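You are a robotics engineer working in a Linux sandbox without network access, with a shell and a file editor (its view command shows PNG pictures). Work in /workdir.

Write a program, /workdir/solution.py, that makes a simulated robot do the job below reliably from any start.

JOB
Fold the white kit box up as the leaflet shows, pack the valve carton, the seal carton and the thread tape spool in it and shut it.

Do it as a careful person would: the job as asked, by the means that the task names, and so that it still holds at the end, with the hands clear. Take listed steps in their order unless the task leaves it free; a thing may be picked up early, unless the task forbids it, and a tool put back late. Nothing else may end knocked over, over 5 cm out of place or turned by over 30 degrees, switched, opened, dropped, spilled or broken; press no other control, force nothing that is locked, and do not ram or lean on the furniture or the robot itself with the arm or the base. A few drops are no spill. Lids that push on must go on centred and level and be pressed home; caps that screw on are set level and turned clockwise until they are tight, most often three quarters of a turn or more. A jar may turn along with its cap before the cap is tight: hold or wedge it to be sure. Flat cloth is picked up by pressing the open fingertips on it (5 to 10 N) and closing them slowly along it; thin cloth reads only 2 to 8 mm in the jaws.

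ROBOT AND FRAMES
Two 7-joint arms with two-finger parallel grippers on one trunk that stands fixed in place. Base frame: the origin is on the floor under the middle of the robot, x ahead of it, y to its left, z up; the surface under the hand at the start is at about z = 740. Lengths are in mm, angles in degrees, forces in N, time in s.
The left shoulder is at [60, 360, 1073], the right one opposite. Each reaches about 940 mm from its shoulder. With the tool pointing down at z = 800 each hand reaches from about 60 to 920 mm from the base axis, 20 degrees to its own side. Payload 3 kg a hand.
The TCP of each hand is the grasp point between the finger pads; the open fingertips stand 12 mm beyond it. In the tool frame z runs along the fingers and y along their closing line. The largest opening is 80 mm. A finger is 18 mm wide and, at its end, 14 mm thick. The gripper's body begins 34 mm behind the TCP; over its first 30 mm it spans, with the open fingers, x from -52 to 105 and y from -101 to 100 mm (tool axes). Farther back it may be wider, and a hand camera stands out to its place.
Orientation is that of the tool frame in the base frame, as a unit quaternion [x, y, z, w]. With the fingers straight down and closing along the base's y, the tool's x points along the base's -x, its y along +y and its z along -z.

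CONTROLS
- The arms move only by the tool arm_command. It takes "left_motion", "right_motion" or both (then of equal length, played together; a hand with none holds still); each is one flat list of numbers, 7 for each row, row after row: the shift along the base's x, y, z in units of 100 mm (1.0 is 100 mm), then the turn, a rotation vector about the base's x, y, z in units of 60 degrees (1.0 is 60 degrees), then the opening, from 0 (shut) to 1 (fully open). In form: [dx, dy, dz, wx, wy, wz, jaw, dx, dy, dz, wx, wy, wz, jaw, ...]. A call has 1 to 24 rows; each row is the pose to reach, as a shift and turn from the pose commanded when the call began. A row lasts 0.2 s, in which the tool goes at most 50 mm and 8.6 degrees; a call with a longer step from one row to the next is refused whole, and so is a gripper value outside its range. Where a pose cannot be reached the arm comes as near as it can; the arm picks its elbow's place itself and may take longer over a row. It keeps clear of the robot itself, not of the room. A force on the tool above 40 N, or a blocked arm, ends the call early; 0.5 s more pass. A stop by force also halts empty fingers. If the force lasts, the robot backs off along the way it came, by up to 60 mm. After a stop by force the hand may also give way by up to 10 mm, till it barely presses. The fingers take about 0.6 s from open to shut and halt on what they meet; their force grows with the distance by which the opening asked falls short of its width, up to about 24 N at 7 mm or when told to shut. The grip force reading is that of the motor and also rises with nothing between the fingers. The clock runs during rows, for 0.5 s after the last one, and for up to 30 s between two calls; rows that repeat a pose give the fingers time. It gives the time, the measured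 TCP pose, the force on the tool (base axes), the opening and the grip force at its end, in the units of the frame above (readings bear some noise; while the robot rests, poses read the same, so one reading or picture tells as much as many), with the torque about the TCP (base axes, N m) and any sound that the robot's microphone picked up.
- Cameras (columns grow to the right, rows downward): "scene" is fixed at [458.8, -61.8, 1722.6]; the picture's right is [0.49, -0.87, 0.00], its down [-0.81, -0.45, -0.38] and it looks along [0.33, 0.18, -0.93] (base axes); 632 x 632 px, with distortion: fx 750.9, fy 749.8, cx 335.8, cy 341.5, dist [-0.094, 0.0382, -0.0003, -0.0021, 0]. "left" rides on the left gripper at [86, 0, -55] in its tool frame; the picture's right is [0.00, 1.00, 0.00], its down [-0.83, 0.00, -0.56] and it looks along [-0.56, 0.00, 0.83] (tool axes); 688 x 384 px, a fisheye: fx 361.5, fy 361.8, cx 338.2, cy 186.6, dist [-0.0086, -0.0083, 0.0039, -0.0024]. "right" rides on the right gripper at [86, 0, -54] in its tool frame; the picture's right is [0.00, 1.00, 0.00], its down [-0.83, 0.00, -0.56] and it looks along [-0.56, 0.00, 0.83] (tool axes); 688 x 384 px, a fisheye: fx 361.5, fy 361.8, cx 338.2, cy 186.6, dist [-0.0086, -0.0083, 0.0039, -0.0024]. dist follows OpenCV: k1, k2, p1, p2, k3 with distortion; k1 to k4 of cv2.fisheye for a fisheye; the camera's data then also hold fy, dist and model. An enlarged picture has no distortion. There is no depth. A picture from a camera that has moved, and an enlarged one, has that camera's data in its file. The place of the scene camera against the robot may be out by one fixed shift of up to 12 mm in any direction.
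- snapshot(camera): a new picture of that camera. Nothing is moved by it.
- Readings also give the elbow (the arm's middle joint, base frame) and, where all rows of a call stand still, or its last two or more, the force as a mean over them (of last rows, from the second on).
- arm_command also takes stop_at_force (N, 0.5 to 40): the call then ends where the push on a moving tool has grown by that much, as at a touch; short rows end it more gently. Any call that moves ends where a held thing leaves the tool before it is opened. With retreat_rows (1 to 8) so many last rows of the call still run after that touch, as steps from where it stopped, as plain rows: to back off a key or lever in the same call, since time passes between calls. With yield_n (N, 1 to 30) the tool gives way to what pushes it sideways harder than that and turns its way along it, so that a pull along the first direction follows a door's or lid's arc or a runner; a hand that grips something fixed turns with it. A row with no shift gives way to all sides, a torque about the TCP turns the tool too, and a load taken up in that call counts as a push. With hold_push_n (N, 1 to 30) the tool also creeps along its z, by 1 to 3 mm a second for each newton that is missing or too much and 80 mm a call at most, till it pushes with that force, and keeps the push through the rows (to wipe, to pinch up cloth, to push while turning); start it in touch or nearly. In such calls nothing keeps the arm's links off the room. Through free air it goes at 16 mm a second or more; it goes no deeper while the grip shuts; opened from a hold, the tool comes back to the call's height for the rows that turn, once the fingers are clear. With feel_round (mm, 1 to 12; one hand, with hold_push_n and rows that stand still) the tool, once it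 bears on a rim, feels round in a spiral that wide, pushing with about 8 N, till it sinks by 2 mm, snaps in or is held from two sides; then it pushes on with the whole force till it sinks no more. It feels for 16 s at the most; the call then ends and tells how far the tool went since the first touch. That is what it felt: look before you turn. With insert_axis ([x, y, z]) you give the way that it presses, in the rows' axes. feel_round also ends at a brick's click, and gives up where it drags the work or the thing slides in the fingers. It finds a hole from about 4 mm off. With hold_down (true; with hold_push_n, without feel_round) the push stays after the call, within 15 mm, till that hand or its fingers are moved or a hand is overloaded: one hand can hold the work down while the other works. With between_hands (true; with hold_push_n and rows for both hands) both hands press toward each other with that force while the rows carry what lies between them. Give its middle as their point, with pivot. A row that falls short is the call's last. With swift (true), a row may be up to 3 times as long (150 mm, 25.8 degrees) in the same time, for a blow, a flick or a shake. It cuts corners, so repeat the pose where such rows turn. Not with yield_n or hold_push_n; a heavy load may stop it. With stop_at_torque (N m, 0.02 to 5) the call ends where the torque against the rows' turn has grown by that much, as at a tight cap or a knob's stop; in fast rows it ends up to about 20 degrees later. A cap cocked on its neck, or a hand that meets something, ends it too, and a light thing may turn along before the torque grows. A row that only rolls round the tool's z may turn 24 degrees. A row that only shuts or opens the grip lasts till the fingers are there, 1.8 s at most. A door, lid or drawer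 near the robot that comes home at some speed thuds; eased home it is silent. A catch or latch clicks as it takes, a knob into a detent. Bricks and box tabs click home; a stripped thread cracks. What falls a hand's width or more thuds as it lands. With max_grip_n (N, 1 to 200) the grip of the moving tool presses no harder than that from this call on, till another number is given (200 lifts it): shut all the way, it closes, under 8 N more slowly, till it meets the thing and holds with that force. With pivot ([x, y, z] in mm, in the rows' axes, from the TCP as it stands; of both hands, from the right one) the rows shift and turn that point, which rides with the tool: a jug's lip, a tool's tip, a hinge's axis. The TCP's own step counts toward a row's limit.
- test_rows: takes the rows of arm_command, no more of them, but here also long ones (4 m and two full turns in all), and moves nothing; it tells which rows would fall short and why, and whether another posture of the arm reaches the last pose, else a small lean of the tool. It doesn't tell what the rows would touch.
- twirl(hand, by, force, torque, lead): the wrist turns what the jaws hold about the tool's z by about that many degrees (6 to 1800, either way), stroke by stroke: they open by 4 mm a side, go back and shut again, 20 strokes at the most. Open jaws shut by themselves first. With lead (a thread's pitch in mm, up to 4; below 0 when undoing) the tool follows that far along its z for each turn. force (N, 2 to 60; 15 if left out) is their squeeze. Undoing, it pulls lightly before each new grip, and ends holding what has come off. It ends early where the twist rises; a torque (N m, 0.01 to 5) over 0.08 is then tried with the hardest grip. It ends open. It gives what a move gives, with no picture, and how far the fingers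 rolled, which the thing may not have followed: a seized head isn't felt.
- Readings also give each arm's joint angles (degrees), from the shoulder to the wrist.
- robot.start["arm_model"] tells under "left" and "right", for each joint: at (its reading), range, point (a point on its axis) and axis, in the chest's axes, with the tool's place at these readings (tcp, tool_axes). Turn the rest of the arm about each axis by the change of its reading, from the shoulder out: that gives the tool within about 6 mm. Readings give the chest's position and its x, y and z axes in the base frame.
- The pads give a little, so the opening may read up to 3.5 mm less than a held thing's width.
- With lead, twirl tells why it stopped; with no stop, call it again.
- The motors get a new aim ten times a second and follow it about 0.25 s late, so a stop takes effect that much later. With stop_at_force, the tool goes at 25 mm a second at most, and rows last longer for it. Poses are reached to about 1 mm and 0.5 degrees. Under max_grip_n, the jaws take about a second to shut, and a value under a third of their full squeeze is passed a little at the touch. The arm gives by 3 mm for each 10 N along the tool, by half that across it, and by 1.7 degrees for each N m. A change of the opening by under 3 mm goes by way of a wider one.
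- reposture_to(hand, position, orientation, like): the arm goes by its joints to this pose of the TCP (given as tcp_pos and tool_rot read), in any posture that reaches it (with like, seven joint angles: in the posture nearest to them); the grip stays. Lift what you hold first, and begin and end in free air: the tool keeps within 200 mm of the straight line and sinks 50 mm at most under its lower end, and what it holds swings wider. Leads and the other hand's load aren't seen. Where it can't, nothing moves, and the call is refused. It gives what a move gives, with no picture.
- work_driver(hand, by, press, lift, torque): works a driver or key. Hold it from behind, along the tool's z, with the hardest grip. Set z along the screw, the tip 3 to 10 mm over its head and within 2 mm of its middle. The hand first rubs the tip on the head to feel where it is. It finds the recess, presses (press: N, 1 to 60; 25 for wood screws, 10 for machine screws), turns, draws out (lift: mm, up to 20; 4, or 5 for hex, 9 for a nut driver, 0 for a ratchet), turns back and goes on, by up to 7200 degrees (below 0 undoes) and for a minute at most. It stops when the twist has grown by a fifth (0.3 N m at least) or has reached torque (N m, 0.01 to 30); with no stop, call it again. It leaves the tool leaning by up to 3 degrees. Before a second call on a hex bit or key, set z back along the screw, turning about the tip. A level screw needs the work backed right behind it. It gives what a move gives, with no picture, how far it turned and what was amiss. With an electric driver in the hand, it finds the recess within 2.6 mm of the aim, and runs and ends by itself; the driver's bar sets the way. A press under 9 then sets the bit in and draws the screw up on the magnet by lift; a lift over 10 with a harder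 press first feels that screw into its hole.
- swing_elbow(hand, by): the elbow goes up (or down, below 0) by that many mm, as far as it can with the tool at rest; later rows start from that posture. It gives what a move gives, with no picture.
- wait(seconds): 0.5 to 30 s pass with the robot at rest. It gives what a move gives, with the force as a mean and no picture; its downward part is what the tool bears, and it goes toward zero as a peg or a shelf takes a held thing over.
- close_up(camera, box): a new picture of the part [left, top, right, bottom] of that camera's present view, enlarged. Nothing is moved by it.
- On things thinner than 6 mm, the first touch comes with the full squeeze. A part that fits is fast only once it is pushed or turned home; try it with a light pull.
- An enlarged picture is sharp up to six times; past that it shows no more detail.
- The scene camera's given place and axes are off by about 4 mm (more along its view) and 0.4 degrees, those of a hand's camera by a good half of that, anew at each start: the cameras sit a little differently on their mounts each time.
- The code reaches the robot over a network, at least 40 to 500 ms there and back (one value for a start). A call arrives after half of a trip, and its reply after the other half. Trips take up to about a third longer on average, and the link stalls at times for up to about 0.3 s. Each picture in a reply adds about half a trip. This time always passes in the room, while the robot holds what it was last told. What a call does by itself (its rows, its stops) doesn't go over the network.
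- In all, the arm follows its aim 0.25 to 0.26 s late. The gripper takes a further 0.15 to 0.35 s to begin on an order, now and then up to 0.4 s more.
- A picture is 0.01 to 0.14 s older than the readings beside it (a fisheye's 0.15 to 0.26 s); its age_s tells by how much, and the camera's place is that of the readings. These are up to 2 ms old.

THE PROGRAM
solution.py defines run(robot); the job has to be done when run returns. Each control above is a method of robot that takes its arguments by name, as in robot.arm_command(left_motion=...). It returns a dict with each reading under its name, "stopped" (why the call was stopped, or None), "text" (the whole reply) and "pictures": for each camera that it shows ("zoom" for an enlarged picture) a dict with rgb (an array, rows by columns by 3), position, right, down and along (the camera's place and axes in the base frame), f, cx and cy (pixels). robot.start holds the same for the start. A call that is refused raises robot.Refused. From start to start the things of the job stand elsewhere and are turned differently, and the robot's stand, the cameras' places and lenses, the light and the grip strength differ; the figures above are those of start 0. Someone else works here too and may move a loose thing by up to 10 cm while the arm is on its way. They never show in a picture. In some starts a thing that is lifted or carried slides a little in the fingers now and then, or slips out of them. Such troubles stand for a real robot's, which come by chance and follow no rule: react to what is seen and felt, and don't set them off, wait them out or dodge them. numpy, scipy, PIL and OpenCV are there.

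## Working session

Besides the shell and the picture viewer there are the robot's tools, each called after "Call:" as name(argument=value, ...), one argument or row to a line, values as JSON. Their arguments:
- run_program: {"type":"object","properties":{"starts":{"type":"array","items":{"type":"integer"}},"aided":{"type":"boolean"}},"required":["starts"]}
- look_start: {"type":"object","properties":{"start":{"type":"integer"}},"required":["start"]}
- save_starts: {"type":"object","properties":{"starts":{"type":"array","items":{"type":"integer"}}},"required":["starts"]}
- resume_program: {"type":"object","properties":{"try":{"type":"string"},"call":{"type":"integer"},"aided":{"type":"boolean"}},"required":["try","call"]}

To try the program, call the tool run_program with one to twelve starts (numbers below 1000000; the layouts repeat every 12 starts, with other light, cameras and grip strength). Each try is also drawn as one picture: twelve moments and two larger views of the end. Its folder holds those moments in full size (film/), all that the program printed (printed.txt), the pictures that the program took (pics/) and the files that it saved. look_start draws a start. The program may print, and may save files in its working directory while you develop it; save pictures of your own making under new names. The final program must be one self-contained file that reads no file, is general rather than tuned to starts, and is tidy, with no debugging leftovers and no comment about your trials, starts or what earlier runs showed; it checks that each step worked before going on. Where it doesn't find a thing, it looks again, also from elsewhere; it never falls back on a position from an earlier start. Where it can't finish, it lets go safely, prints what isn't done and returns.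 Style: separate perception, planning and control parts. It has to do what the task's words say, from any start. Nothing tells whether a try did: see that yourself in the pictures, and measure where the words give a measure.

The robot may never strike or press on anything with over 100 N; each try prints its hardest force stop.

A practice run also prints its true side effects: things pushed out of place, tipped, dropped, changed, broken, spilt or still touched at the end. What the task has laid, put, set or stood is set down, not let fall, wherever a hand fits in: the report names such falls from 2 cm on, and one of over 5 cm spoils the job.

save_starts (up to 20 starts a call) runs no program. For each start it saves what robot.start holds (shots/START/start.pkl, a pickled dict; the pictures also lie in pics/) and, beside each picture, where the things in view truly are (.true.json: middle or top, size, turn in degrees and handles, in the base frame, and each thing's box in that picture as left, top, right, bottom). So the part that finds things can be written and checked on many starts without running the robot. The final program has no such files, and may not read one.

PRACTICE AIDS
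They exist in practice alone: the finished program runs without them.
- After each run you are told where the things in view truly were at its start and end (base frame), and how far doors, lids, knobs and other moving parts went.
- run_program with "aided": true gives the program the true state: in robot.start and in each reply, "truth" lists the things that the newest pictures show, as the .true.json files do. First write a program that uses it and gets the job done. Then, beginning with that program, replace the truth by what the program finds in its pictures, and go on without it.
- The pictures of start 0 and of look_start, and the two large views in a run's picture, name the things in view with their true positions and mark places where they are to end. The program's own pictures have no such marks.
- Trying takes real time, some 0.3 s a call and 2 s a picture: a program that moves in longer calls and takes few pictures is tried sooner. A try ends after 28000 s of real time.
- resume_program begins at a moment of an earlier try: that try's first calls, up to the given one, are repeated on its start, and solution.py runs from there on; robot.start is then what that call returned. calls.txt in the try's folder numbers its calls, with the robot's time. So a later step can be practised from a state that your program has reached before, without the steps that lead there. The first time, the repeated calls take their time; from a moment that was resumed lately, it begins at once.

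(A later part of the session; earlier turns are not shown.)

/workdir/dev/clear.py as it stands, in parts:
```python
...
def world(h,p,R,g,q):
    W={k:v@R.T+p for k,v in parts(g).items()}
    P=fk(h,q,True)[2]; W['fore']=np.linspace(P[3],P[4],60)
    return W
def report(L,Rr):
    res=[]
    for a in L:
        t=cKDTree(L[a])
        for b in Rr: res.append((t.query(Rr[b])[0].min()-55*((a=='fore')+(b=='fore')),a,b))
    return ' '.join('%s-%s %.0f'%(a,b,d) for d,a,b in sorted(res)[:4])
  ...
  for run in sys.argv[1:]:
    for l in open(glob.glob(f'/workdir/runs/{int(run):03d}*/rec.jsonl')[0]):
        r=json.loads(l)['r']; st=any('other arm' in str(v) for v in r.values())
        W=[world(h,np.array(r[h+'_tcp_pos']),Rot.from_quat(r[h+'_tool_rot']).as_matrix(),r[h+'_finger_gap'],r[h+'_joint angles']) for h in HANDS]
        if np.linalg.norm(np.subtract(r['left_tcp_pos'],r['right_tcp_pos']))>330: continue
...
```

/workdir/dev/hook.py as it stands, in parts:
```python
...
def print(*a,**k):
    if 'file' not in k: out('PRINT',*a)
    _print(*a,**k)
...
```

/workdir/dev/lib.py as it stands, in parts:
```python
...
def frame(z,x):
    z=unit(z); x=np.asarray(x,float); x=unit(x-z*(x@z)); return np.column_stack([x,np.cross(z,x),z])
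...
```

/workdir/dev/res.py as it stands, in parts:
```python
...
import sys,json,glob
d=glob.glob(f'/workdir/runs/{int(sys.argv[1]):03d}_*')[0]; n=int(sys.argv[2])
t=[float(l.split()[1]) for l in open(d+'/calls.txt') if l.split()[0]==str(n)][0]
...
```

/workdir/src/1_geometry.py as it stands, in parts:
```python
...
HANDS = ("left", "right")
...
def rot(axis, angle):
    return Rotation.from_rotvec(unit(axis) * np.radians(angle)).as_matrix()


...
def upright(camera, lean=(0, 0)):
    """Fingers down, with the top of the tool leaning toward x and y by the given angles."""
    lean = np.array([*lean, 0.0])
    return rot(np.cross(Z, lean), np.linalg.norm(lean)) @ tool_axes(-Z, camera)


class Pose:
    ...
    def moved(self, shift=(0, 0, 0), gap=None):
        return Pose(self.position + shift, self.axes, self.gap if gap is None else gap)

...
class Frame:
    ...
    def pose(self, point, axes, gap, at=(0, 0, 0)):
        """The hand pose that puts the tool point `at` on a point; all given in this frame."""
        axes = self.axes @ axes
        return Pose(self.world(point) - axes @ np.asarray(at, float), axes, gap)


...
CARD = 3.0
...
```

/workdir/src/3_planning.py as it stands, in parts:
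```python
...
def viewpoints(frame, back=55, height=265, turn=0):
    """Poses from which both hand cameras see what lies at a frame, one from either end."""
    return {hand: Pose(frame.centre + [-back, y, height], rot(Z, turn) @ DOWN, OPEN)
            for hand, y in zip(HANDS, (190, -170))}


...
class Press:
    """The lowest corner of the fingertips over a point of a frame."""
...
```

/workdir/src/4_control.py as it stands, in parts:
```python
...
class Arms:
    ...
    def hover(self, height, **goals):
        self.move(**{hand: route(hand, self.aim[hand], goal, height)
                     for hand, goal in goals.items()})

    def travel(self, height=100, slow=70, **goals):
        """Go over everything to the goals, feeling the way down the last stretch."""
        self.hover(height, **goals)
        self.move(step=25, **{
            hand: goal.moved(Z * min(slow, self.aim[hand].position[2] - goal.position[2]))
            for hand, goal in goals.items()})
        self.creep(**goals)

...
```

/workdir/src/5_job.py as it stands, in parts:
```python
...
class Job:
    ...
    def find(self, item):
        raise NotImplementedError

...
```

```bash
        arms, box = self.arms, self.box
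        self.expect({pinch.panel: pinch.rest})
        arms.travel(260, **{hand: pinch.pose(box, start, pinch.gap, back)}, slow=30)
        arms.creep(**{hand: pinch.pose(box, start, pinch.gap)})
        if not 1 < arms.jaws(hand, 0) < 8:
            raise Setback(f"the {pinch.panel} is not between the fingers")
        arms.move(**{hand: pinch.arc(box, start, pinch.overfold)})
        arms.wait(pinch.dwell)
        arms.move(**{hand: pinch.arc(box, pinch.overfold, pinch.rest)})
        free = pinch.gap - 31
        arms.jaws(hand, free)
        arms.move(step=20, **{hand: pinch.pose(box, pinch.rest, free, 45)})

    def fold_front_ear(self, pinch):
        self.hold("left", HOLD_LID.pose(self.box), 5)
        angle = self.box.angles[pinch.panel]
        self.fold_by_pinch("right", pinch, max(angle, angle / 2), 20)
        self.arms.rise(20, "left")

    def fold_back_ear(self, pinch):
        self.hold("right", hold_front_wall(self.box), 6)
        angle = self.box.angles[pinch.panel]
        self.fold_by_pinch("left", pinch, max(angle, angle / 2), 20)
        self.arms.rise(20, "right")

    def fold_lid_part(self, pinch):
        self.hold("right", hold_front_wall(self.box), 6)
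        self.fold_by_pinch("left", pinch, self.box.angles[pinch.panel], 38)
        self.arms.rise(20, "right")

    def raise_front(self):
        """The front strip is hooked where it overhangs the table and creased at its foot."""
        arms, box = self.arms, self.box
        self.hold("left", HOLD_BASE.pose(box), 8)
        self.expect({"front wall": 36})
        arms.travel(slow=40, right=lift_front(box, -78, -2, 128, -23))
        arms.move(step=5, right=[lift_front(box, -78, -2, 106, -23),
                                 lift_front(box, -78, 5, 106, -23), lift_front(box, -78, 16, 106)])
        arms.move(step=8, right=[lift_front(box, -40, 17, 106)] + [
            lift_front(box, -15, angle, np.interp(angle, [18, 60], [106, 101]),
                       gap=np.interp(angle, [18, 60], [OPEN, 40]))
            for angle in (18, 30, 45, 60, 75)])
        free = lift_front(box, -15, 40, 135, gap=50)
        arms.move(step=15, right=[lift_front(box, -15, angle, 103, gap=50) for angle in (60, 45)]
                  + [free, free.moved(box.axes @ [0, -50, 30])])
        arms.rise(70, "left")

    def lock_front(self):
        arms, box, roll = self.arms, self.box, RollOver(self.box)
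        self.hold("left", HOLD_BACK_WALL.pose(box), 7)
        self.expect({"front wall": 90, "wall top": 81, "inner wall": 98,
                     "near front ear": 90, "far front ear": 90, **TRAY})
        start = box.angles["front wall"]
        arms.travel(right=roll.behind(start).moved(box.axes @ [0, -25, 0]))
        arms.move(step=8, right=[roll.behind(angle) for angle in (start, *steps(start, 90, 15))])
        arms.move(step=4, right=roll.over())
        arms.move(step=6, turn=6, right=roll.down())
        for _ in range(3):
            arms.move(right=roll.shut())
            arms.move(turn=1.5, right=roll.rock())
            if arms.pose("right").gap < 11:
                break
        arms.jaws("right", 24)
        arms.move(step=20, right=roll.squeeze(10, 0, 24, 90))
        arms.rise(20, "left")

    def raise_back(self):
        """The tray is tipped up on its back wall and set down again, which lifts the lid."""
        arms, box, goal = self.arms, self.box, work_place(self.edge)
        arms.hover(265, right=viewpoints(box)["right"].moved(-Y * 170))
        arms.travel(left=tip_tray(box, 0, 36))
        if not 6 < arms.jaws("left", 0) < 14:
            raise Setback("the front wall is not between the fingers")
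        self.expect({"back wall": 33})
        arms.move(left=[tip_tray(box, angle, 0) for angle in steps(0, 90, 7)])
        arms.wait(8)
        arms.move(left=[tip_tray(box, angle, 0) for angle in steps(90, 0, 7)])
        self.box = self.box.placed(goal)
        arms.move(step=10, turn=3, left=tip_tray(goal, 0, 0))
        arms.jaws("left", 36)
        arms.move(left=[tip_tray(goal, 0, 36, 70), goal.pose([0, 50, 265], DOWN, 36)])

    # Packing

    def find(self, item):
        raise NotImplementedError

    def pack(self, item):
        arms = self.arms
        place = self.find(item)
        fetch = fetch_item(item, place)
        if fetch:
            touch, pull = fetch
            self.hold("right", touch, 4)
            arms.move(step=5, right=arms.aim["right"].moved(pull))
            arms.move(step=10, right=arms.aim["right"].moved(Z * 40 + unit(pull) * 10))
            place = self.find(item)
        gap = item.width + 16
        arms.hover(110, right=grip_item(item, place, 60, gap))
        arms.move(step=25, right=grip_item(item, place, 60, gap))
        self.check(item)
        arms.creep(right=grip_item(item, place, GRIP_HEIGHT, gap))
        if abs(arms.jaws("right", 0, grip=16) - item.width) > 5:
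            raise Setback(f"the {item.name} is not between the fingers")
        slot = Frame(self.box.world([*item.slot, 0]), self.box.yaw)
        arms.move(step=15, carrying=True, right=grip_item(item, place, 45, 0))
        arms.move(step=25, carrying=True,
                  right=route("right", arms.aim["right"], grip_item(item, slot, 78, 0), 90))
        self.check(item)
        arms.move(step=5, guard=4, carrying=True, right=grip_item(item, slot, LOWEST_IN_TRAY, 0))
        arms.jaws("right", item.width + 6, grip=200)
        arms.rise(75, "right")
        self.packed[item] = slot

    # Shutting

    def swing_lid(self):
        arms, box = self.arms, self.box
        sides = dict(zip(HANDS, SIDE_NAME))
        start = min(box.angles["far wing"], box.angles["near wing"]) - 4
        arms.travel(265, **{hand: push_wing(box, sx, box.angles, start, 12)
                            for hand, sx in sides.items()})
        arms.move(step=4, **{hand: [push_wing(box, sx, box.angles, wing)
                                    for wing in (start, *steps(start, WINGS_IN, 5))]
                             for hand, sx in sides.items()})
        self.box = box.placed(Frame(box.world([0, -72, 0]), box.yaw))
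        self.expect({"back wall": 90, "lid": 61, "near wing": 88, "far wing": 88,
                     "near back ear": 90, "far back ear": 90})
        arms.move(step=10, **{hand: swing_lid(box, sx) for hand, sx in sides.items()})
        arms.move(step=3, **{hand: arms.aim[hand].moved(box.axes[:, 0] * sx * 10)
                             for hand, sx in sides.items()})
        arms.move(step=20, **{hand: arms.aim[hand].moved(box.axes @ [0, 30, 70]) for hand in HANDS})

    def shut_lid(self):
        arms, box = self.arms, self.box
        slope, flap = 180 - box.angles["back wall"] - box.angles["lid"], box.angles["flap"]
        arms.travel(190, left=against_wall(box, Y, 10))
        arms.move(step=3, left=against_wall(box, Y))
        self.expect({"back wall": 90, "lid": 90, "flap": 90})
        if slope > 12:
            arms.travel(190, slow=40, right=tuck_flap(box, slope, flap, 8))
            stages = [(slope, flap), (min(slope, 23), 111), (16, 111), (12, 107)]
            path = [tuck_flap(box, *stage) for first, last in zip(stages, stages[1:])
                    for stage in steps(first, last, 3)]
            arms.move(step=3, right=[tuck_flap(box, slope, flap)] + path)
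            free = tuck_flap(box, 12, 95, 3)
            arms.move(step=6, right=[free, free.moved(Z * 35)])
        arms.travel(125, right=press_lid(box, 100))
        arms.move(step=4, guard=9, right=press_lid(box, RIM - 4))
        arms.move(step=10, right=press_lid(box, 100), left=against_wall(box, Y, 10, 70))

    def push_back(self):
        arms, box = self.arms, self.box
        way = BASE_X + 25 - self.edge.local(box.centre)[0]
        arms.travel(right=against_wall(box, -X, 12))
        self.box = box.placed(Frame(box.world([way, 0, 0]), box.yaw))
        arms.creep(guard=6, right=against_wall(box, -X, -way))
        arms.move(step=12, right=[against_wall(box, -X, 15 - way, height) for height in (22, 80)])


def run(robot):
    Job(robot).run()
E
cat > dev/hook.py <<'E'

# ---- dev hooks
import json,pickle,os,time as _time
np.set_printoptions(precision=1,suppress=True,linewidth=200)
TN={'near side':'left side','far side':'right side','near front ear':'left front ear','far front ear':'right front ear','near back ear':'left back ear','far back ear':'right back ear','front wall':'front wall','wall top':'wall top','inner wall':'inner wall','back wall':'back wall','lid':'lid','near wing':'left lid wing','far wing':'right lid wing','flap':'lid flap'}
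SN=dict(zip(TN,'LS RS LFE RFE LBE RBE FW WT IW BW LID LW RW FL'.split()))
ANG={}; PREV={}; LASTT={}
def out(*a):
    with open('log.txt','a') as f: print(*a,file=f)
def truth(r):
    T={t['name']:t for t in r.get('truth') or []}; k='white kit box '
    LASTT.update(T); ANG.update({n:T[k+t]['now'] for n,t in TN.items() if k+t in T}); return T
def true_box(r):
    T=truth(r); a=[]; w=[]; k='white kit box '
    if 'white kit box' in T: a.append((0,0)); w.append(T['white kit box']['centre'][:2])
    if k+'back wall' not in T and k+'lid' in T and k+'front wall' in T:
        d=np.subtract(T[k+'lid']['pivot'],T[k+'front wall']['pivot']); ANG['back wall']=np.degrees(np.arctan2(d[2],np.hypot(*d[:2])-183))
    for n,t in TN.items():
        if k+t in T: a.append(folded_point(n,ANG,[*PANELS[n].hinge,1.5])[:2]); w.append(T[k+t]['pivot'][:2])
    if len(a)<3: return None
    a=np.array(a,float); w=np.array(w,float); a0=a-a.mean(0); w0=w-w.mean(0)
    yaw=np.degrees(np.arctan2((a0[:,0]*w0[:,1]-a0[:,1]*w0[:,0]).sum(),(a0*w0).sum()))
    return Box(w.mean(0)-rot(Z,yaw)[:2,:2]@a.mean(0),yaw,ANG)
def fv(v): return ','.join('%.1f'%x for x in v)
def changes(r):
    T=truth(r); s=''
    for n in ['white kit box']+[i.name for i in ITEMS]:
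        b=T.get(n)
        if b:
            v=np.array([*b['centre'],b['yaw'],b['tilt']])
            if n not in PREV or np.abs(PREV[n]-v).max()>1: s+='%s %d,%d,%d y%d t%d '%(n[:5],*v); PREV[n]=v
    for n,a in ANG.items():
        if abs(PREV.get(n,0)-a)>=1.5: s+=f"{SN[n]}={a:.0f} "; PREV[n]=a
    return s
_command=Arms.command
def command(self,rows,options):
    import inspect
    try: return _command(self,rows,options)
    finally:
        r=self.reading; fr=[f for f in inspect.stack(0) if isinstance(f.frame.f_locals.get('self'),Job)]
        s=f"  {fr[0].function[:12]}:{fr[0].lineno-fr[0].frame.f_code.co_firstlineno} t{r['t']:.1f}" if fr else f"  t{r['t']:.1f}"
        for h in HANDS:
            m=self.pose(h); F=self.force(h); e=m.position-self.aim[h].position; s+=f" |{h[0]}"
            if np.linalg.norm(F)>2: s+=f" F{fv(F)}"
            if np.linalg.norm(e)>4: s+=f" e{fv(e)}"
            if abs(m.gap-self.aim[h].gap)>1: s+=f" g{m.gap:.1f}"
        s+=' | '+changes(r)
        for k,v in r.items():
            if 'out of reach' in k: s+=f' SHORT {k[:5]} {v[:110]}'
        if r.get('heard'): s+=f" HEARD {r['heard']}"
        if r['stopped']: s+=' STOP '+r['stopped'][11:90]
        out(s)
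        with open('rec.jsonl','a') as f: print(json.dumps({'r':{k:v for k,v in r.items() if k not in ('text','pictures','arm_model')},'cmd':{h:[p.position.tolist(),p.axes.tolist(),p.gap] for h,p in self.aim.items()}},default=str),file=f)
Arms.command=command
def bdump(b): return None if b is None else (b.centre[:2].tolist(),b.yaw,{k:float(v) for k,v in b.angles.items()})
def fdump(f): return None if f is None else (f.centre[:2].tolist(),f.yaw)
_complete=Job.complete
def complete(self,step):
    i=[s.name for s in self.steps()].index(step.name)
    if not FIRST<=i<=LAST: return
    out('==',i,step.name,'t%.1f'%self.arms.reading['t'])
    with open('state.jsonl','a') as f: print(json.dumps(dict(i=i,t=self.arms.reading['t'],box=bdump(self.box),edge=fdump(self.edge),ang=ANG,packed={k.name:fdump(v) for k,v in self.packed.items()},mount={h:list(v) for h,v in getattr(self.eyes,'mounts',{}).items()},aim={h:[p.position.tolist(),p.axes.tolist(),p.gap] for h,p in self.arms.aim.items()})),file=f)
    _complete(self,step)
Job.complete=complete
_print=print
def print(*a,**k):
    if 'file' not in k: out('PRINT',*a)
    _print(*a,**k)
def record(job,kind,pics,**kw):
    r=job.arms.reading; tb=true_box(r)
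    with open('looks.pkl','ab') as f: pickle.dump(dict(kind=kind,t=r['t'],true=bdump(tb),expected=bdump(job.box),touched=sorted(job.touched),truth=truth(r),edge=fdump(job.edge),gaps={h:r[h+'_finger_gap'] for h in HANDS},pics={h:{**{k:v for k,v in p.items() if k!='rgb'},'png':cv2.imencode('.png',p['rgb'])[1]} for h,p in pics.items()},**kw),f)
def snap(job,hands=HANDS): return {h:job.arms.robot.snapshot(camera=h)['pictures'][h] for h in hands}
if TRUTH:
    class Eyes:
        def __init__(s,robot): pass
    def survey(self):
        for turn,x in ((0,640),(180,720)):
            self.arms.hover(300,**viewpoints(Frame((x,110),0),0,330 if turn==0 else 290,turn)); self.arms.move(**viewpoints(Frame((x,110),0),0,330 if turn==0 else 290,turn)); self.arms.wait(.5); record(self,'survey',snap(self))
        self.box=true_box(self.arms.reading); self.edge=Frame((528,160),0)
    def look(self):
        self.arms.hover(265,**viewpoints(self.box)); self.arms.raise_elbows(); self.arms.wait(.5)
        if PICS: record(self,'look',snap(self))
        self.box=true_box(self.arms.reading); self.touched=set(); out('look',fv(self.box.centre[:2]),'%.1f'%self.box.yaw,' '.join('%s=%.0f'%(SN[n],a) for n,a in self.box.angles.items() if abs(a)>1))
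    def find(self,item):
        self.arms.hover(265,right=Pose([640,-150,1040],DOWN,80)); self.arms.wait(.5)
        if PICS: record(self,'find',snap(self,['right']),item=item.name)
        truth(self.arms.reading); t=LASTT[item.name]; return Frame(t['centre'],0 if item.round else t['yaw'])
    def check(self,item):
        self.arms.wait(.5)
        if PICS: record(self,'check',snap(self,['right']),item=item.name)
    Job.survey,Job.look,Job.find,Job.check=survey,look,find,check
if STATE:
    _init=Job.__init__
    def init(self,robot):
        class R:
            def __getattr__(s,k): return getattr(robot,k)
        r=R(); r.start=robot.wait(seconds=.5); _init(self,r)
    def resume(self):
        S=STATE; self.box=Box(*S['box']); self.edge=Frame(*S['edge']); ANG.update(S['ang']); self.arms.aim={h:Pose(*v) for h,v in S['aim'].items()}
        self.packed={i:Frame(*S['packed'][i.name]) for i in ITEMS if i.name in S['packed']}
        if S['mount']: self.eyes.mounts={h:np.array(v) for h,v in S['mount'].items()}
    Job.__init__,Job.survey=init,resume
E
cat > B <<'E'
#!/usr/bin/env python
"""B [final] [truth] [nopics] [last=N] [run=R step=N] [NAME=value ...]"""
import sys,glob,json,ast
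a=[x for x in sys.argv[1:] if '=' not in x]; kw=dict(x.split('=',1) for x in sys.argv[1:] if '=' in x)
s=''.join(open(f).read() for f in sorted(glob.glob('/workdir/src/[0-9]*.py')))
if 'final' not in a:
    st=None
    if 'run' in kw:
        d=glob.glob('/workdir/runs/%03d_*'%int(kw['run']))[0]; st=[x for x in map(json.loads,open(d+'/state.jsonl')) if x['i']==int(kw['step'])][0]
        c=[l.split()[0] for l in open(d+'/calls.txt') if float(l.split()[1])<=st['t']+.051]; print('resume',d.split('/')[-1],c[-1])
    s+=f"\nTRUTH={'truth' in a}; PICS={'nopics' not in a}; FIRST={kw.get('step',0)}; LAST={kw.get('last',99)}; STATE={st!r}\n"
    s+=''.join(f'{k}={v}\n' for k,v in kw.items() if k.isupper())+open('/workdir/dev/hook.py').read()
ast.parse(s); open('/workdir/solution.py','w').write(s)
E
cat > L <<'E'
#!/usr/bin/env python
"""L [runs...] [s=a-b] [-b brief] [-x only trouble]"""
import glob,time,re,sys,os
ds=sorted(glob.glob('/workdir/runs/*')); A=sys.argv[1:]
ids=[i for x in A if x[0].isdigit() for i in range(int(x.split('-')[0]),int(x.split('-')[-1])+1)]
sr=[x[2:].split('-') for x in A if x.startswith('s=')]; lo,hi=(int(sr[0][0]),int(sr[0][-1])) if sr else (-1,99)
print(time.strftime('%H:%M'))
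for d in ([d for d in ds if int(d.split('/')[-1][:3]) in ids] or ds[-1:]):
    print('#',d.split('/')[-1]); step=-1
    if not os.path.exists(d+'/log.txt'): continue
    calls=[(l.split()[0],float(l.split()[1])) for l in open(d+'/calls.txt')]; last=''
    for l in open(d+'/log.txt'):
        if l.startswith('=='): step=int(l.split()[1])
        if not lo<=step<=hi: continue
        bad=re.search('PRINT|SHORT|passed its|block|BAD|thud',l)
        if l.startswith('look'): last=l
        if '-x' in A and not bad: continue
        if '-b' in A and not (bad or l.startswith('look')): continue
        if re.search(r'\|l \|r \| $',l): continue
        m=re.search(r' t(\d+\.\d)',l)
        if m:
            c=[n for n,t in calls if t<=float(m[1])+.051]; l=l.replace(m[0],' #'+(c[-1] if c else '0'),1)
        print((f'{step} ' if '-x' in A or '-b' in A else '')+l.rstrip())
    if '-x' in A: print(step,last.rstrip())
E
./B truth OVER=160; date
```

```text
/dev/vda        252G  1.6G   80G   2% /
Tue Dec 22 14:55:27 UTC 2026
```

Call:
run_program(
  starts=[0],
  aided=true,
)

```text
start 0: the program ran to its end; ended at 758 s after 368 calls; force stops 0; side effects: none; picture: runs/049_start0/film.png
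truly, at the start (base frame, mm): white kit box middle [703.0, 132.0, 741.0], turned 4.0 degrees; valve carton middle [878.0, -72.0, 750.0], turned -50.0 degrees; white kit box inside top [703.0, 134.0, 743.0], turned 4.0 degrees; seal carton middle [789.0, -182.0, 750.0], turned -87.0 degrees; thread tape spool middle [663.0, -193.0, 749.0], turned -80.0 degrees; white kit box left back ear middle [582.0, 242.0, 741.0], turned to 0.0 degrees (shut 90.0, open 0.0); white kit box back wall middle [694.0, 250.0, 741.0], turned to 0.0 degrees (shut 90.0, open 0.0); white kit box left lid wing middle [584.0, 359.0, 741.0], turned to 0.0 degrees (shut 90.0, open 0.0); white kit box lid middle [687.0, 363.0, 741.0], turned to -0.0 degrees (shut 90.0, open 0.0); white kit box left side middle [590.0, 124.0, 741.0], turned to -0.0 degrees (shut 90.0, open 0.0); white kit box left front ear middle [598.0, 7.0, 741.0], turned to -0.0 degrees (shut 90.0, open 0.0); white kit box right back ear middle [807.0, 257.0, 741.0], turned to 0.0 degrees (shut 90.0, open 0.0); white kit box inner wall middle [715.0, -45.0, 741.0], turned to 0.0 degrees (shut 90.0, open 0.0); white kit box right lid wing middle [789.0, 373.0, 741.0], turned to 0.0 degrees (shut 90.0, open 0.0); white kit box wall top middle [713.0, -16.0, 741.0], turned to 0.0 degrees (shut 90.0, open 0.0); white kit box lid flap middle [679.0, 471.0, 741.0], turned to -0.0 degrees (shut 90.0, open 0.0)
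truly, at the end (base frame, mm): white kit box middle [575.0, 156.0, 741.0], turned -1.0 degrees; valve carton middle [575.0, 204.0, 753.0], turned 178.0 degrees; white kit box inside top [575.0, 158.0, 743.0], turned -1.0 degrees; seal carton middle [542.0, 129.0, 753.0], turned 180.0 degrees; thread tape spool middle [614.0, 129.0, 752.0], turned -81.0 degrees; white kit box lid flap middle [579.0, 439.0, 879.0], turned to 67.6 degrees (shut 90.0, open 0.0); white kit box left lid wing middle [482.0, 364.0, 829.0], turned to 48.9 degrees (shut 90.0, open 0.0); white kit box lid middle [578.0, 367.0, 814.0], turned to -1.3 degrees (shut 90.0, open 0.0); white kit box wall top middle [573.0, 68.0, 795.0], turned to 81.2 degrees (shut 90.0, open 0.0); white kit box right lid wing middle [673.0, 361.0, 829.0], turned to 48.6 degrees (shut 90.0, open 0.0); white kit box front wall middle [573.0, 64.0, 768.0], turned to 89.5 degrees (shut 90.0, open 0.0); white kit box inner wall middle [574.0, 71.0, 769.0], turned to 97.9 degrees (shut 90.0, open 0.0); white kit box left back ear middle [519.0, 247.0, 768.0], turned to 85.6 degrees (shut 90.0, open 0.0); white kit box back wall middle [576.0, 270.0, 756.0], turned to 31.8 degrees (shut 90.0, open 0.0); white kit box right back ear middle [634.0, 246.0, 769.0], turned to 84.6 degrees (shut 90.0, open 0.0); white kit box left side middle [488.0, 157.0, 768.0], turned to 90.0 degrees (shut 90.0, open 0.0)
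truly, parts that move: white kit box left back ear turns from 90 (shut) to 0 (open) degrees: 0 at the start, -31.8 to 148.2 on the way, 85.6 at the end; white kit box back wall turns from 90 (shut) to 0 (open) degrees: 0 at the start, -0.3 to 87.5 on the way, 31.8 at the end; white kit box left lid wing turns from 90 (shut) to 0 (open) degrees: 0 at the start, 0 to 99.2 on the way, 48.9 at the end; white kit box lid turns from 90 (shut) to 0 (open) degrees: -0 at the start, -2.4 to 0.7 on the way, -1.3 at the end; white kit box left side turns from 90 (shut) to 0 (open) degrees: -0 at the start, -1.3 to 149.1 on the way, 90 at the end; white kit box left front ear turns from 90 (shut) to 0 (open) degrees: -0 at the start, -31.3 to 147.6 on the way, 89.6 at the end; white kit box right back ear turns from 90 (shut) to 0 (open) degrees: 0 at the start, -27.8 to 147.7 on the way, 84.6 at the end; white kit box inner wall turns from 90 (shut) to 0 (open) degrees: 0 at the start, 0 to 106.4 on the way, 97.9 at the end
Setback in the step 'pack the thread tape spool': the thread tape spool is not between the fingers
Setback in the step 'bring the lid over with its wings inside': stopped in row 1 (left hand): the arm was blocked (arm near the other arm); the commanded pose is now the measured one
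Setback in the step 'bring the lid over with its wings inside': stopped in row 1 (left hand): the arm was blocked (arm near the other arm); the commanded pose is now the measured one
Setback in the step 'bring the lid over with its wings inside': stopped in row 1 (left hand): the arm was blocked (arm near the other arm); the commanded pose is now the measured one
Stopped: the step 'bring the lid over with its wings inside' did not work. Not done: bring the lid over with its wings inside; tuck the flap in and press the lid home; push the box back from the table's edge.
```

```bash
cd /workdir; ./L -b; tail -5 runs/049*/printed.txt
```

```text
15:01
# 049_start0
0 look 591.6,157.9 -1.1
0 look 577.7,159.6 -0.2
1 look 570.3,157.3 -0.2 RS=26 LS=-1
2 look 576.8,159.6 0.3 RS=25 LS=26
3 look 576.9,160.2 -0.1 RS=88 RFE=-12 RBE=-12 LS=88 LFE=-14 LBE=-15
4 look 577.8,160.2 0.1 RS=88 RFE=85 RBE=-12 LS=88 LFE=-14 LBE=-15
5 look 577.1,159.7 -0.0 RS=88 RFE=85 RBE=-12 LS=89 LFE=85 LBE=-14
6   raise_front:8 #122 |l F0.2,2.0,6.9 |r | white 579,159,742 y1 t0 LFE=87 FW=66 RFE=87  SHORT right row 21 (row 21: the arm would meet the other arm; short by 3.0 mm and 0.0 degrees)
6 look 578.6,159.2 0.9 FW=29 WT=1 IW=1 RS=87 RFE=86 RBE=-12 LS=87 LFE=85 LBE=-14
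7 look 577.1,159.3 0.0 FW=90 WT=77 IW=102 RS=90 RFE=90 RBE=-12 LS=89 LFE=90 LBE=-14
8 look 576.9,159.4 0.1 FW=90 WT=80 IW=99 RS=89 RFE=90 RBE=85 LS=89 LFE=90 LBE=-14
9 look 577.0,159.9 0.5 FW=90 WT=80 IW=99 RS=89 RFE=90 RBE=85 LS=90 LFE=90 LBE=86
10 look 574.4,159.0 -0.2 FW=90 WT=81 IW=98 BW=32 LID=-2 RS=89 RFE=90 RBE=85 LS=90 LFE=90 LBE=86
11 look 574.7,158.9 -0.4 FW=90 WT=81 IW=98 BW=33 LID=-2 RS=89 RW=49 RFE=90 RBE=85 LS=90 LFE=90 LBE=86
12 look 574.4,158.6 -0.7 FW=90 WT=81 IW=98 BW=33 LID=-2 RS=89 RW=49 RFE=90 RBE=85 LS=90 LW=49 LFE=90 LBE=86
13 look 574.5,158.8 -0.7 FW=90 WT=81 IW=98 BW=32 FL=68 RS=89 RW=49 RFE=90 RBE=85 LS=90 LW=49 LFE=90 LBE=86
14 look 574.5,158.8 -0.7 FW=90 WT=81 IW=98 BW=32 FL=68 RS=89 RW=49 RFE=90 RBE=85 LS=90 LW=49 LFE=90 LBE=86
15 look 574.5,158.1 -0.7 FW=90 WT=81 IW=98 BW=32 LID=-1 FL=68 RS=89 RW=49 RFE=90 RBE=85 LS=90 LW=49 LFE=90 LBE=86
16 PRINT Setback in the step 'pack the thread tape spool': the thread tape spool is not between the fingers
16 look 574.5,158.1 -0.7 FW=90 WT=81 IW=98 BW=32 LID=-1 FL=68 RS=89 RW=49 RFE=90 RBE=85 LS=90 LW=49 LFE=90 LBE=86
16 look 574.7,156.4 -0.9 FW=90 WT=81 IW=98 BW=32 LID=-1 FL=68 RS=89 RW=49 RFE=90 RBE=85 LS=90 LW=49 LFE=90 LBE=86
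17   swing_lid:4 #349 |l |r |  SHORT left  row 1 (row 1: the arm would meet the other arm; short by 5.0 mm and 4.0 degrees) SHORT right row 1 (row 1: the arm would meet the other arm; short by 10.0 mm and 1.0 degrees) STOP row 1 (left hand): the arm was blocked (arm near the other arm); the commanded
17 PRINT Setback in the step 'bring the lid over with its wings inside': stopped in row 1 (left hand): the arm was blocked (arm near the other arm); the commanded pose is now the measured one
17 look 574.7,156.4 -0.9 FW=90 WT=81 IW=98 BW=32 LID=-1 FL=68 RS=89 RW=49 RFE=90 RBE=85 LS=90 LW=49 LFE=90 LBE=86
17   swing_lid:4 #356 |l |r |  SHORT left  row 1 (row 1: the arm would meet the other arm; short by 5.0 mm and 4.0 degrees) SHORT right row 1 (row 1: the arm would meet the other arm; short by 10.0 mm and 1.0 degrees) STOP row 1 (left hand): the arm was blocked (arm near the other arm); the commanded
17 PRINT Setback in the step 'bring the lid over with its wings inside': stopped in row 1 (left hand): the arm was blocked (arm near the other arm); the commanded pose is now the measured one
17 look 574.7,156.4 -0.9 FW=90 WT=81 IW=98 BW=32 LID=-1 FL=68 RS=89 RW=49 RFE=90 RBE=85 LS=90 LW=49 LFE=90 LBE=86
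17   swing_lid:4 #363 |l |r |  SHORT left  row 1 (row 1: the arm would meet the other arm; short by 5.0 mm and 4.0 degrees) SHORT right row 1 (row 1: the arm would meet the other arm; short by 10.0 mm and 1.0 degrees) STOP row 1 (left hand): the arm was blocked (arm near the other arm); the commanded
17 PRINT Setback in the step 'bring the lid over with its wings inside': stopped in row 1 (left hand): the arm was blocked (arm near the other arm); the commanded pose is now the measured one
17 look 574.7,156.4 -0.9 FW=90 WT=81 IW=98 BW=32 LID=-1 FL=68 RS=89 RW=49 RFE=90 RBE=85 LS=90 LW=49 LFE=90 LBE=86
17 PRINT Stopped: the step 'bring the lid over with its wings inside' did not work. Not done: bring the lid over with its wings inside; tuck the flap in and press the lid home; push the box back from the table's edge.
Setback in the step 'pack the thread tape spool': the thread tape spool is not between the fingers
Setback in the step 'bring the lid over with its wings inside': stopped in row 1 (left hand): the arm was blocked (arm near the other arm); the commanded pose is now the measured one
Setback in the step 'bring the lid over with its wings inside': stopped in row 1 (left hand): the arm was blocked (arm near the other arm); the commanded pose is now the measured one
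Setback in the step 'bring the lid over with its wings inside': stopped in row 1 (left hand): the arm was blocked (arm near the other arm); the commanded pose is now the measured one
Stopped: the step 'bring the lid over with its wings inside' did not work. Not done: bring the lid over with its wings inside; tuck the flap in and press the lid home; push the box back from the table's edge.
```

```bash
cd /workdir; ./L s=14-17 | cut -c1-190 | head -50; cat > dev/j.py <<'E'
#!/usr/bin/env python
"""j.py RUN call0 call1: joints and clearance"""
import sys,os; os.chdir('/workdir/dev'); sys.path.insert(0,'.')
from clear import *
d=glob.glob(f'/workdir/runs/{int(sys.argv[1]):03d}_*')[0]
calls=[(int(l.split()[0]),float(l.split()[1])) for l in open(d+'/calls.txt')]
for l in open(d+'/rec.jsonl'):
    r=json.loads(l)['r']; c=[n for n,t in calls if t<=r['t']+.051][-1]
    if int(sys.argv[2])<=c<=int(sys.argv[3]):
        W=[world(h,np.array(r[h+'_tcp_pos']),Rot.from_quat(r[h+'_tool_rot']).as_matrix(),r[h+'_finger_gap'],r[h+'_joint angles']) for h in HANDS]
        s=report(*W).split()
        if len(sys.argv)<5 or int(s[1])<int(sys.argv[4]): print(c,*[np.round(r[h+k]).astype(int) for h in HANDS for k in ('_tcp_pos','_joint angles')],*s[:4])
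E
chmod +x dev/j.py; dev/j.py 49 345 350; dev/j.py 49 0 345 35
```

```text
15:01
# 049_start0
== 14 pack the valve carton #261
  hold:2 #270 |l |r F-1.0,-1.2,4.3 |
  pack:7 #271 |l |r F0.8,0.1,3.8 | valve 831,-89,750 y-46 t0
  pack:15 #281 |l |r g44.5 |
  pack:18 #282 |l |r g44.5 | valve 829,-89,788 y-46 t0
  pack:19 #283 |l |r g44.5 | valve 576,205,820 y180 t8
  pack:22 #286 |l |r g44.3 | valve 575,205,755 y178 t5  STOP row 14 (right hand): the force on the tool changed by as much as was asked; the
  pack:23 #287 |l |r | valve 575,206,753 y178 t0
look 574.5,158.8 -0.7 FW=90 WT=81 IW=98 BW=32 FL=68 RS=89 RW=49 RFE=90 RBE=85 LS=90 LW=49 LFE=90 LBE=86
== 15 pack the seal carton #291
  pack:15 #302 |l |r g47.2 |
  pack:18 #303 |l |r g47.2 | seal  789,-181,787 y-87 t0
  pack:19 #304 |l |r g47.2 | seal  542,130,820 y180 t0
  pack:22 #307 |l |r g47.2 | seal  542,131,754 y180 t0
look 574.5,158.1 -0.7 FW=90 WT=81 IW=98 BW=32 LID=-1 FL=68 RS=89 RW=49 RFE=90 RBE=85 LS=90 LW=49 LFE=90 LBE=86
== 16 pack the thread tape spool #311
  pack:12 #318 |l |r | threa 705,-204,749 y-80 t0
  pack:14 #321 |l |r | threa 737,-213,749 y-80 t0
PRINT Setback in the step 'pack the thread tape spool': the thread tape spool is not between the fingers
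look 574.5,158.1 -0.7 FW=90 WT=81 IW=98 BW=32 LID=-1 FL=68 RS=89 RW=49 RFE=90 RBE=85 LS=90 LW=49 LFE=90 LBE=86
  pack:15 #336 |l |r g51.5 |
  pack:18 #337 |l |r g51.5 | threa 737,-213,785 y-80 t0
  pack:19 #338 |l |r g51.5 | threa 614,129,819 y-80 t0
  pack:22 #341 |l |r g51.5 | threa 614,130,753 y-80 t0
  pack:23 #342 |l |r | white 575,156,741 y-1 t0 valve 575,204,753 y178 t0 seal  542,129,753 y180 t0
look 574.7,156.4 -0.9 FW=90 WT=81 IW=98 BW=32 LID=-1 FL=68 RS=89 RW=49 RFE=90 RBE=85 LS=90 LW=49 LFE=90 LBE=86
== 17 bring the lid over with its wings inside #345
  swing_lid:4 #348 |l |r g11.3 |
  swing_lid:4 #349 |l |r |  SHORT left  row 1 (row 1: the arm would meet the other arm; short by 5.0 mm and 4.0 degrees) SHORT right row 1 (row 1: the arm would meet the other arm; short by 
PRINT Setback in the step 'bring the lid over with its wings inside': stopped in row 1 (left hand): the arm was blocked (arm near the other arm); the commanded pose is now the measured one
look 574.7,156.4 -0.9 FW=90 WT=81 IW=98 BW=32 LID=-1 FL=68 RS=89 RW=49 RFE=90 RBE=85 LS=90 LW=49 LFE=90 LBE=86
  swing_lid:4 #355 |l g2.2 |r |
  swing_lid:4 #356 |l |r |  SHORT left  row 1 (row 1: the arm would meet the other arm; short by 5.0 mm and 4.0 degrees) SHORT right row 1 (row 1: the arm would meet the other arm; short by 
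PRINT Setback in the step 'bring the lid over with its wings inside': stopped in row 1 (left hand): the arm was blocked (arm near the other arm); the commanded pose is now the measured one
look 574.7,156.4 -0.9 FW=90 WT=81 IW=98 BW=32 LID=-1 FL=68 RS=89 RW=49 RFE=90 RBE=85 LS=90 LW=49 LFE=90 LBE=86
  swing_lid:4 #362 |l |r g11.6 |
  swing_lid:4 #363 |l |r |  SHORT left  row 1 (row 1: the arm would meet the other arm; short by 5.0 mm and 4.0 degrees) SHORT right row 1 (row 1: the arm would meet the other arm; short by 
PRINT Setback in the step 'bring the lid over with its wings inside': stopped in row 1 (left hand): the arm was blocked (arm near the other arm); the commanded pose is now the measured one
look 574.7,156.4 -0.9 FW=90 WT=81 IW=98 BW=32 LID=-1 FL=68 RS=89 RW=49 RFE=90 RBE=85 LS=90 LW=49 LFE=90 LBE=86
PRINT Stopped: the step 'bring the lid over with its wings inside' did not work. Not done: bring the lid over with its wings inside; tuck the flap in and press the lid home; push the box bac
348 [ 708  380 1005] [ -43   64   78   69  -52  109 -149] [ 443  369 1005] [ 79  54 -22  54 -14  62  75] fore-wrist 27 fore-body 33
349 [ 708  380 1005] [ -43   64   78   69  -52  109 -149] [ 443  369 1005] [ 79  54 -22  54 -14  62  75] fore-wrist 27 fore-body 33
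350 [ 520  346 1005] [-108   27  112  139  -31   56   25] [ 520  -13 1006] [ 56   9 -19 118   4  54  34] body-body 157 body-fing 198
137 [580 321 760] [ 16  32 -10 125   4  32   5] [568  89 805] [ 70  45 -28 107  14  21  38] body-body 21 body-fing 74
138 [579 321 760] [ 16  32 -10 125   4  32   5] [572  80 768] [ 56  49 -17  95  20  40  28] body-body 30 fing-body 81
139 [580 321 759] [ 16  32 -10 125   4  32   5] [572  79 768] [ 58  50 -19  93  18  43  30] body-body 25 fing-body 78
283 [ 520  348 1005] [  1 -10   1 140   0  50   2] [576 205 829] [50 57 -4 66  4 57 46] body-wrist 4 body-fore 50
286 [ 520  349 1005] [  1 -10   1 140   0  50   2] [575 205 765] [50 64 -4 63  4 53 47] body-wrist 10 fing-wrist 50
287 [ 520  348 1005] [  1 -10   1 140   0  50   2] [575 205 765] [50 64 -4 63  4 53 47] body-wrist 10 fing-wrist 50
288 [ 520  348 1005] [  1 -10   1 140   0  50   2] [575 205 840] [50 56 -4 66  4 58 47] body-wrist 3 fing-body 46
```

```bash
cd /workdir; cat > dev/rp.py <<'E'
def rp(f,*pairs):
    import glob
    f=glob.glob(f'/workdir/src/{f}_*.py')[0] if isinstance(f,int) else '/workdir/'+f
    s=open(f).read()
    for a,b in zip(pairs[::2],pairs[1::2]):
        assert s.count(a)==1,(s.count(a),a); s=s.replace(a,b)
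    open(f,'w').write(s)
E
PYTHONPATH=dev python - <<'E'
from rp import rp
rp(3,'''    return frame.pose(point + X * sx * off, upright(X * sx, (24 if sx > 0 else -34, 0)), 0, touch)''',
'''    axes = rot(X, -20 * sx) @ upright(X * sx, (24 if sx > 0 else -30, 0))
    return frame.pose(point + X * sx * off, axes, 0, touch)''',
'Press((10, 110, CARD)','Press((10, 120, CARD)')
rp(5,'arms.travel(265, **{hand: push_wing','arms.travel(215, **{hand: push_wing',
'(18, 30, 45, 60, 75)','(18, 30, 45, 60, 72)',
'''        place = self.find(item)
        fetch =''','''        arms.hover(265, left=viewpoints(self.box)["left"].moved(Y * 150))
        place = self.find(item)
        fetch =''')
rp(1,'(40, -28)','(40, -26)','(-33, -29)','(-33, -27)')
E
./B truth OVER=162
```

```text
(no output)
```

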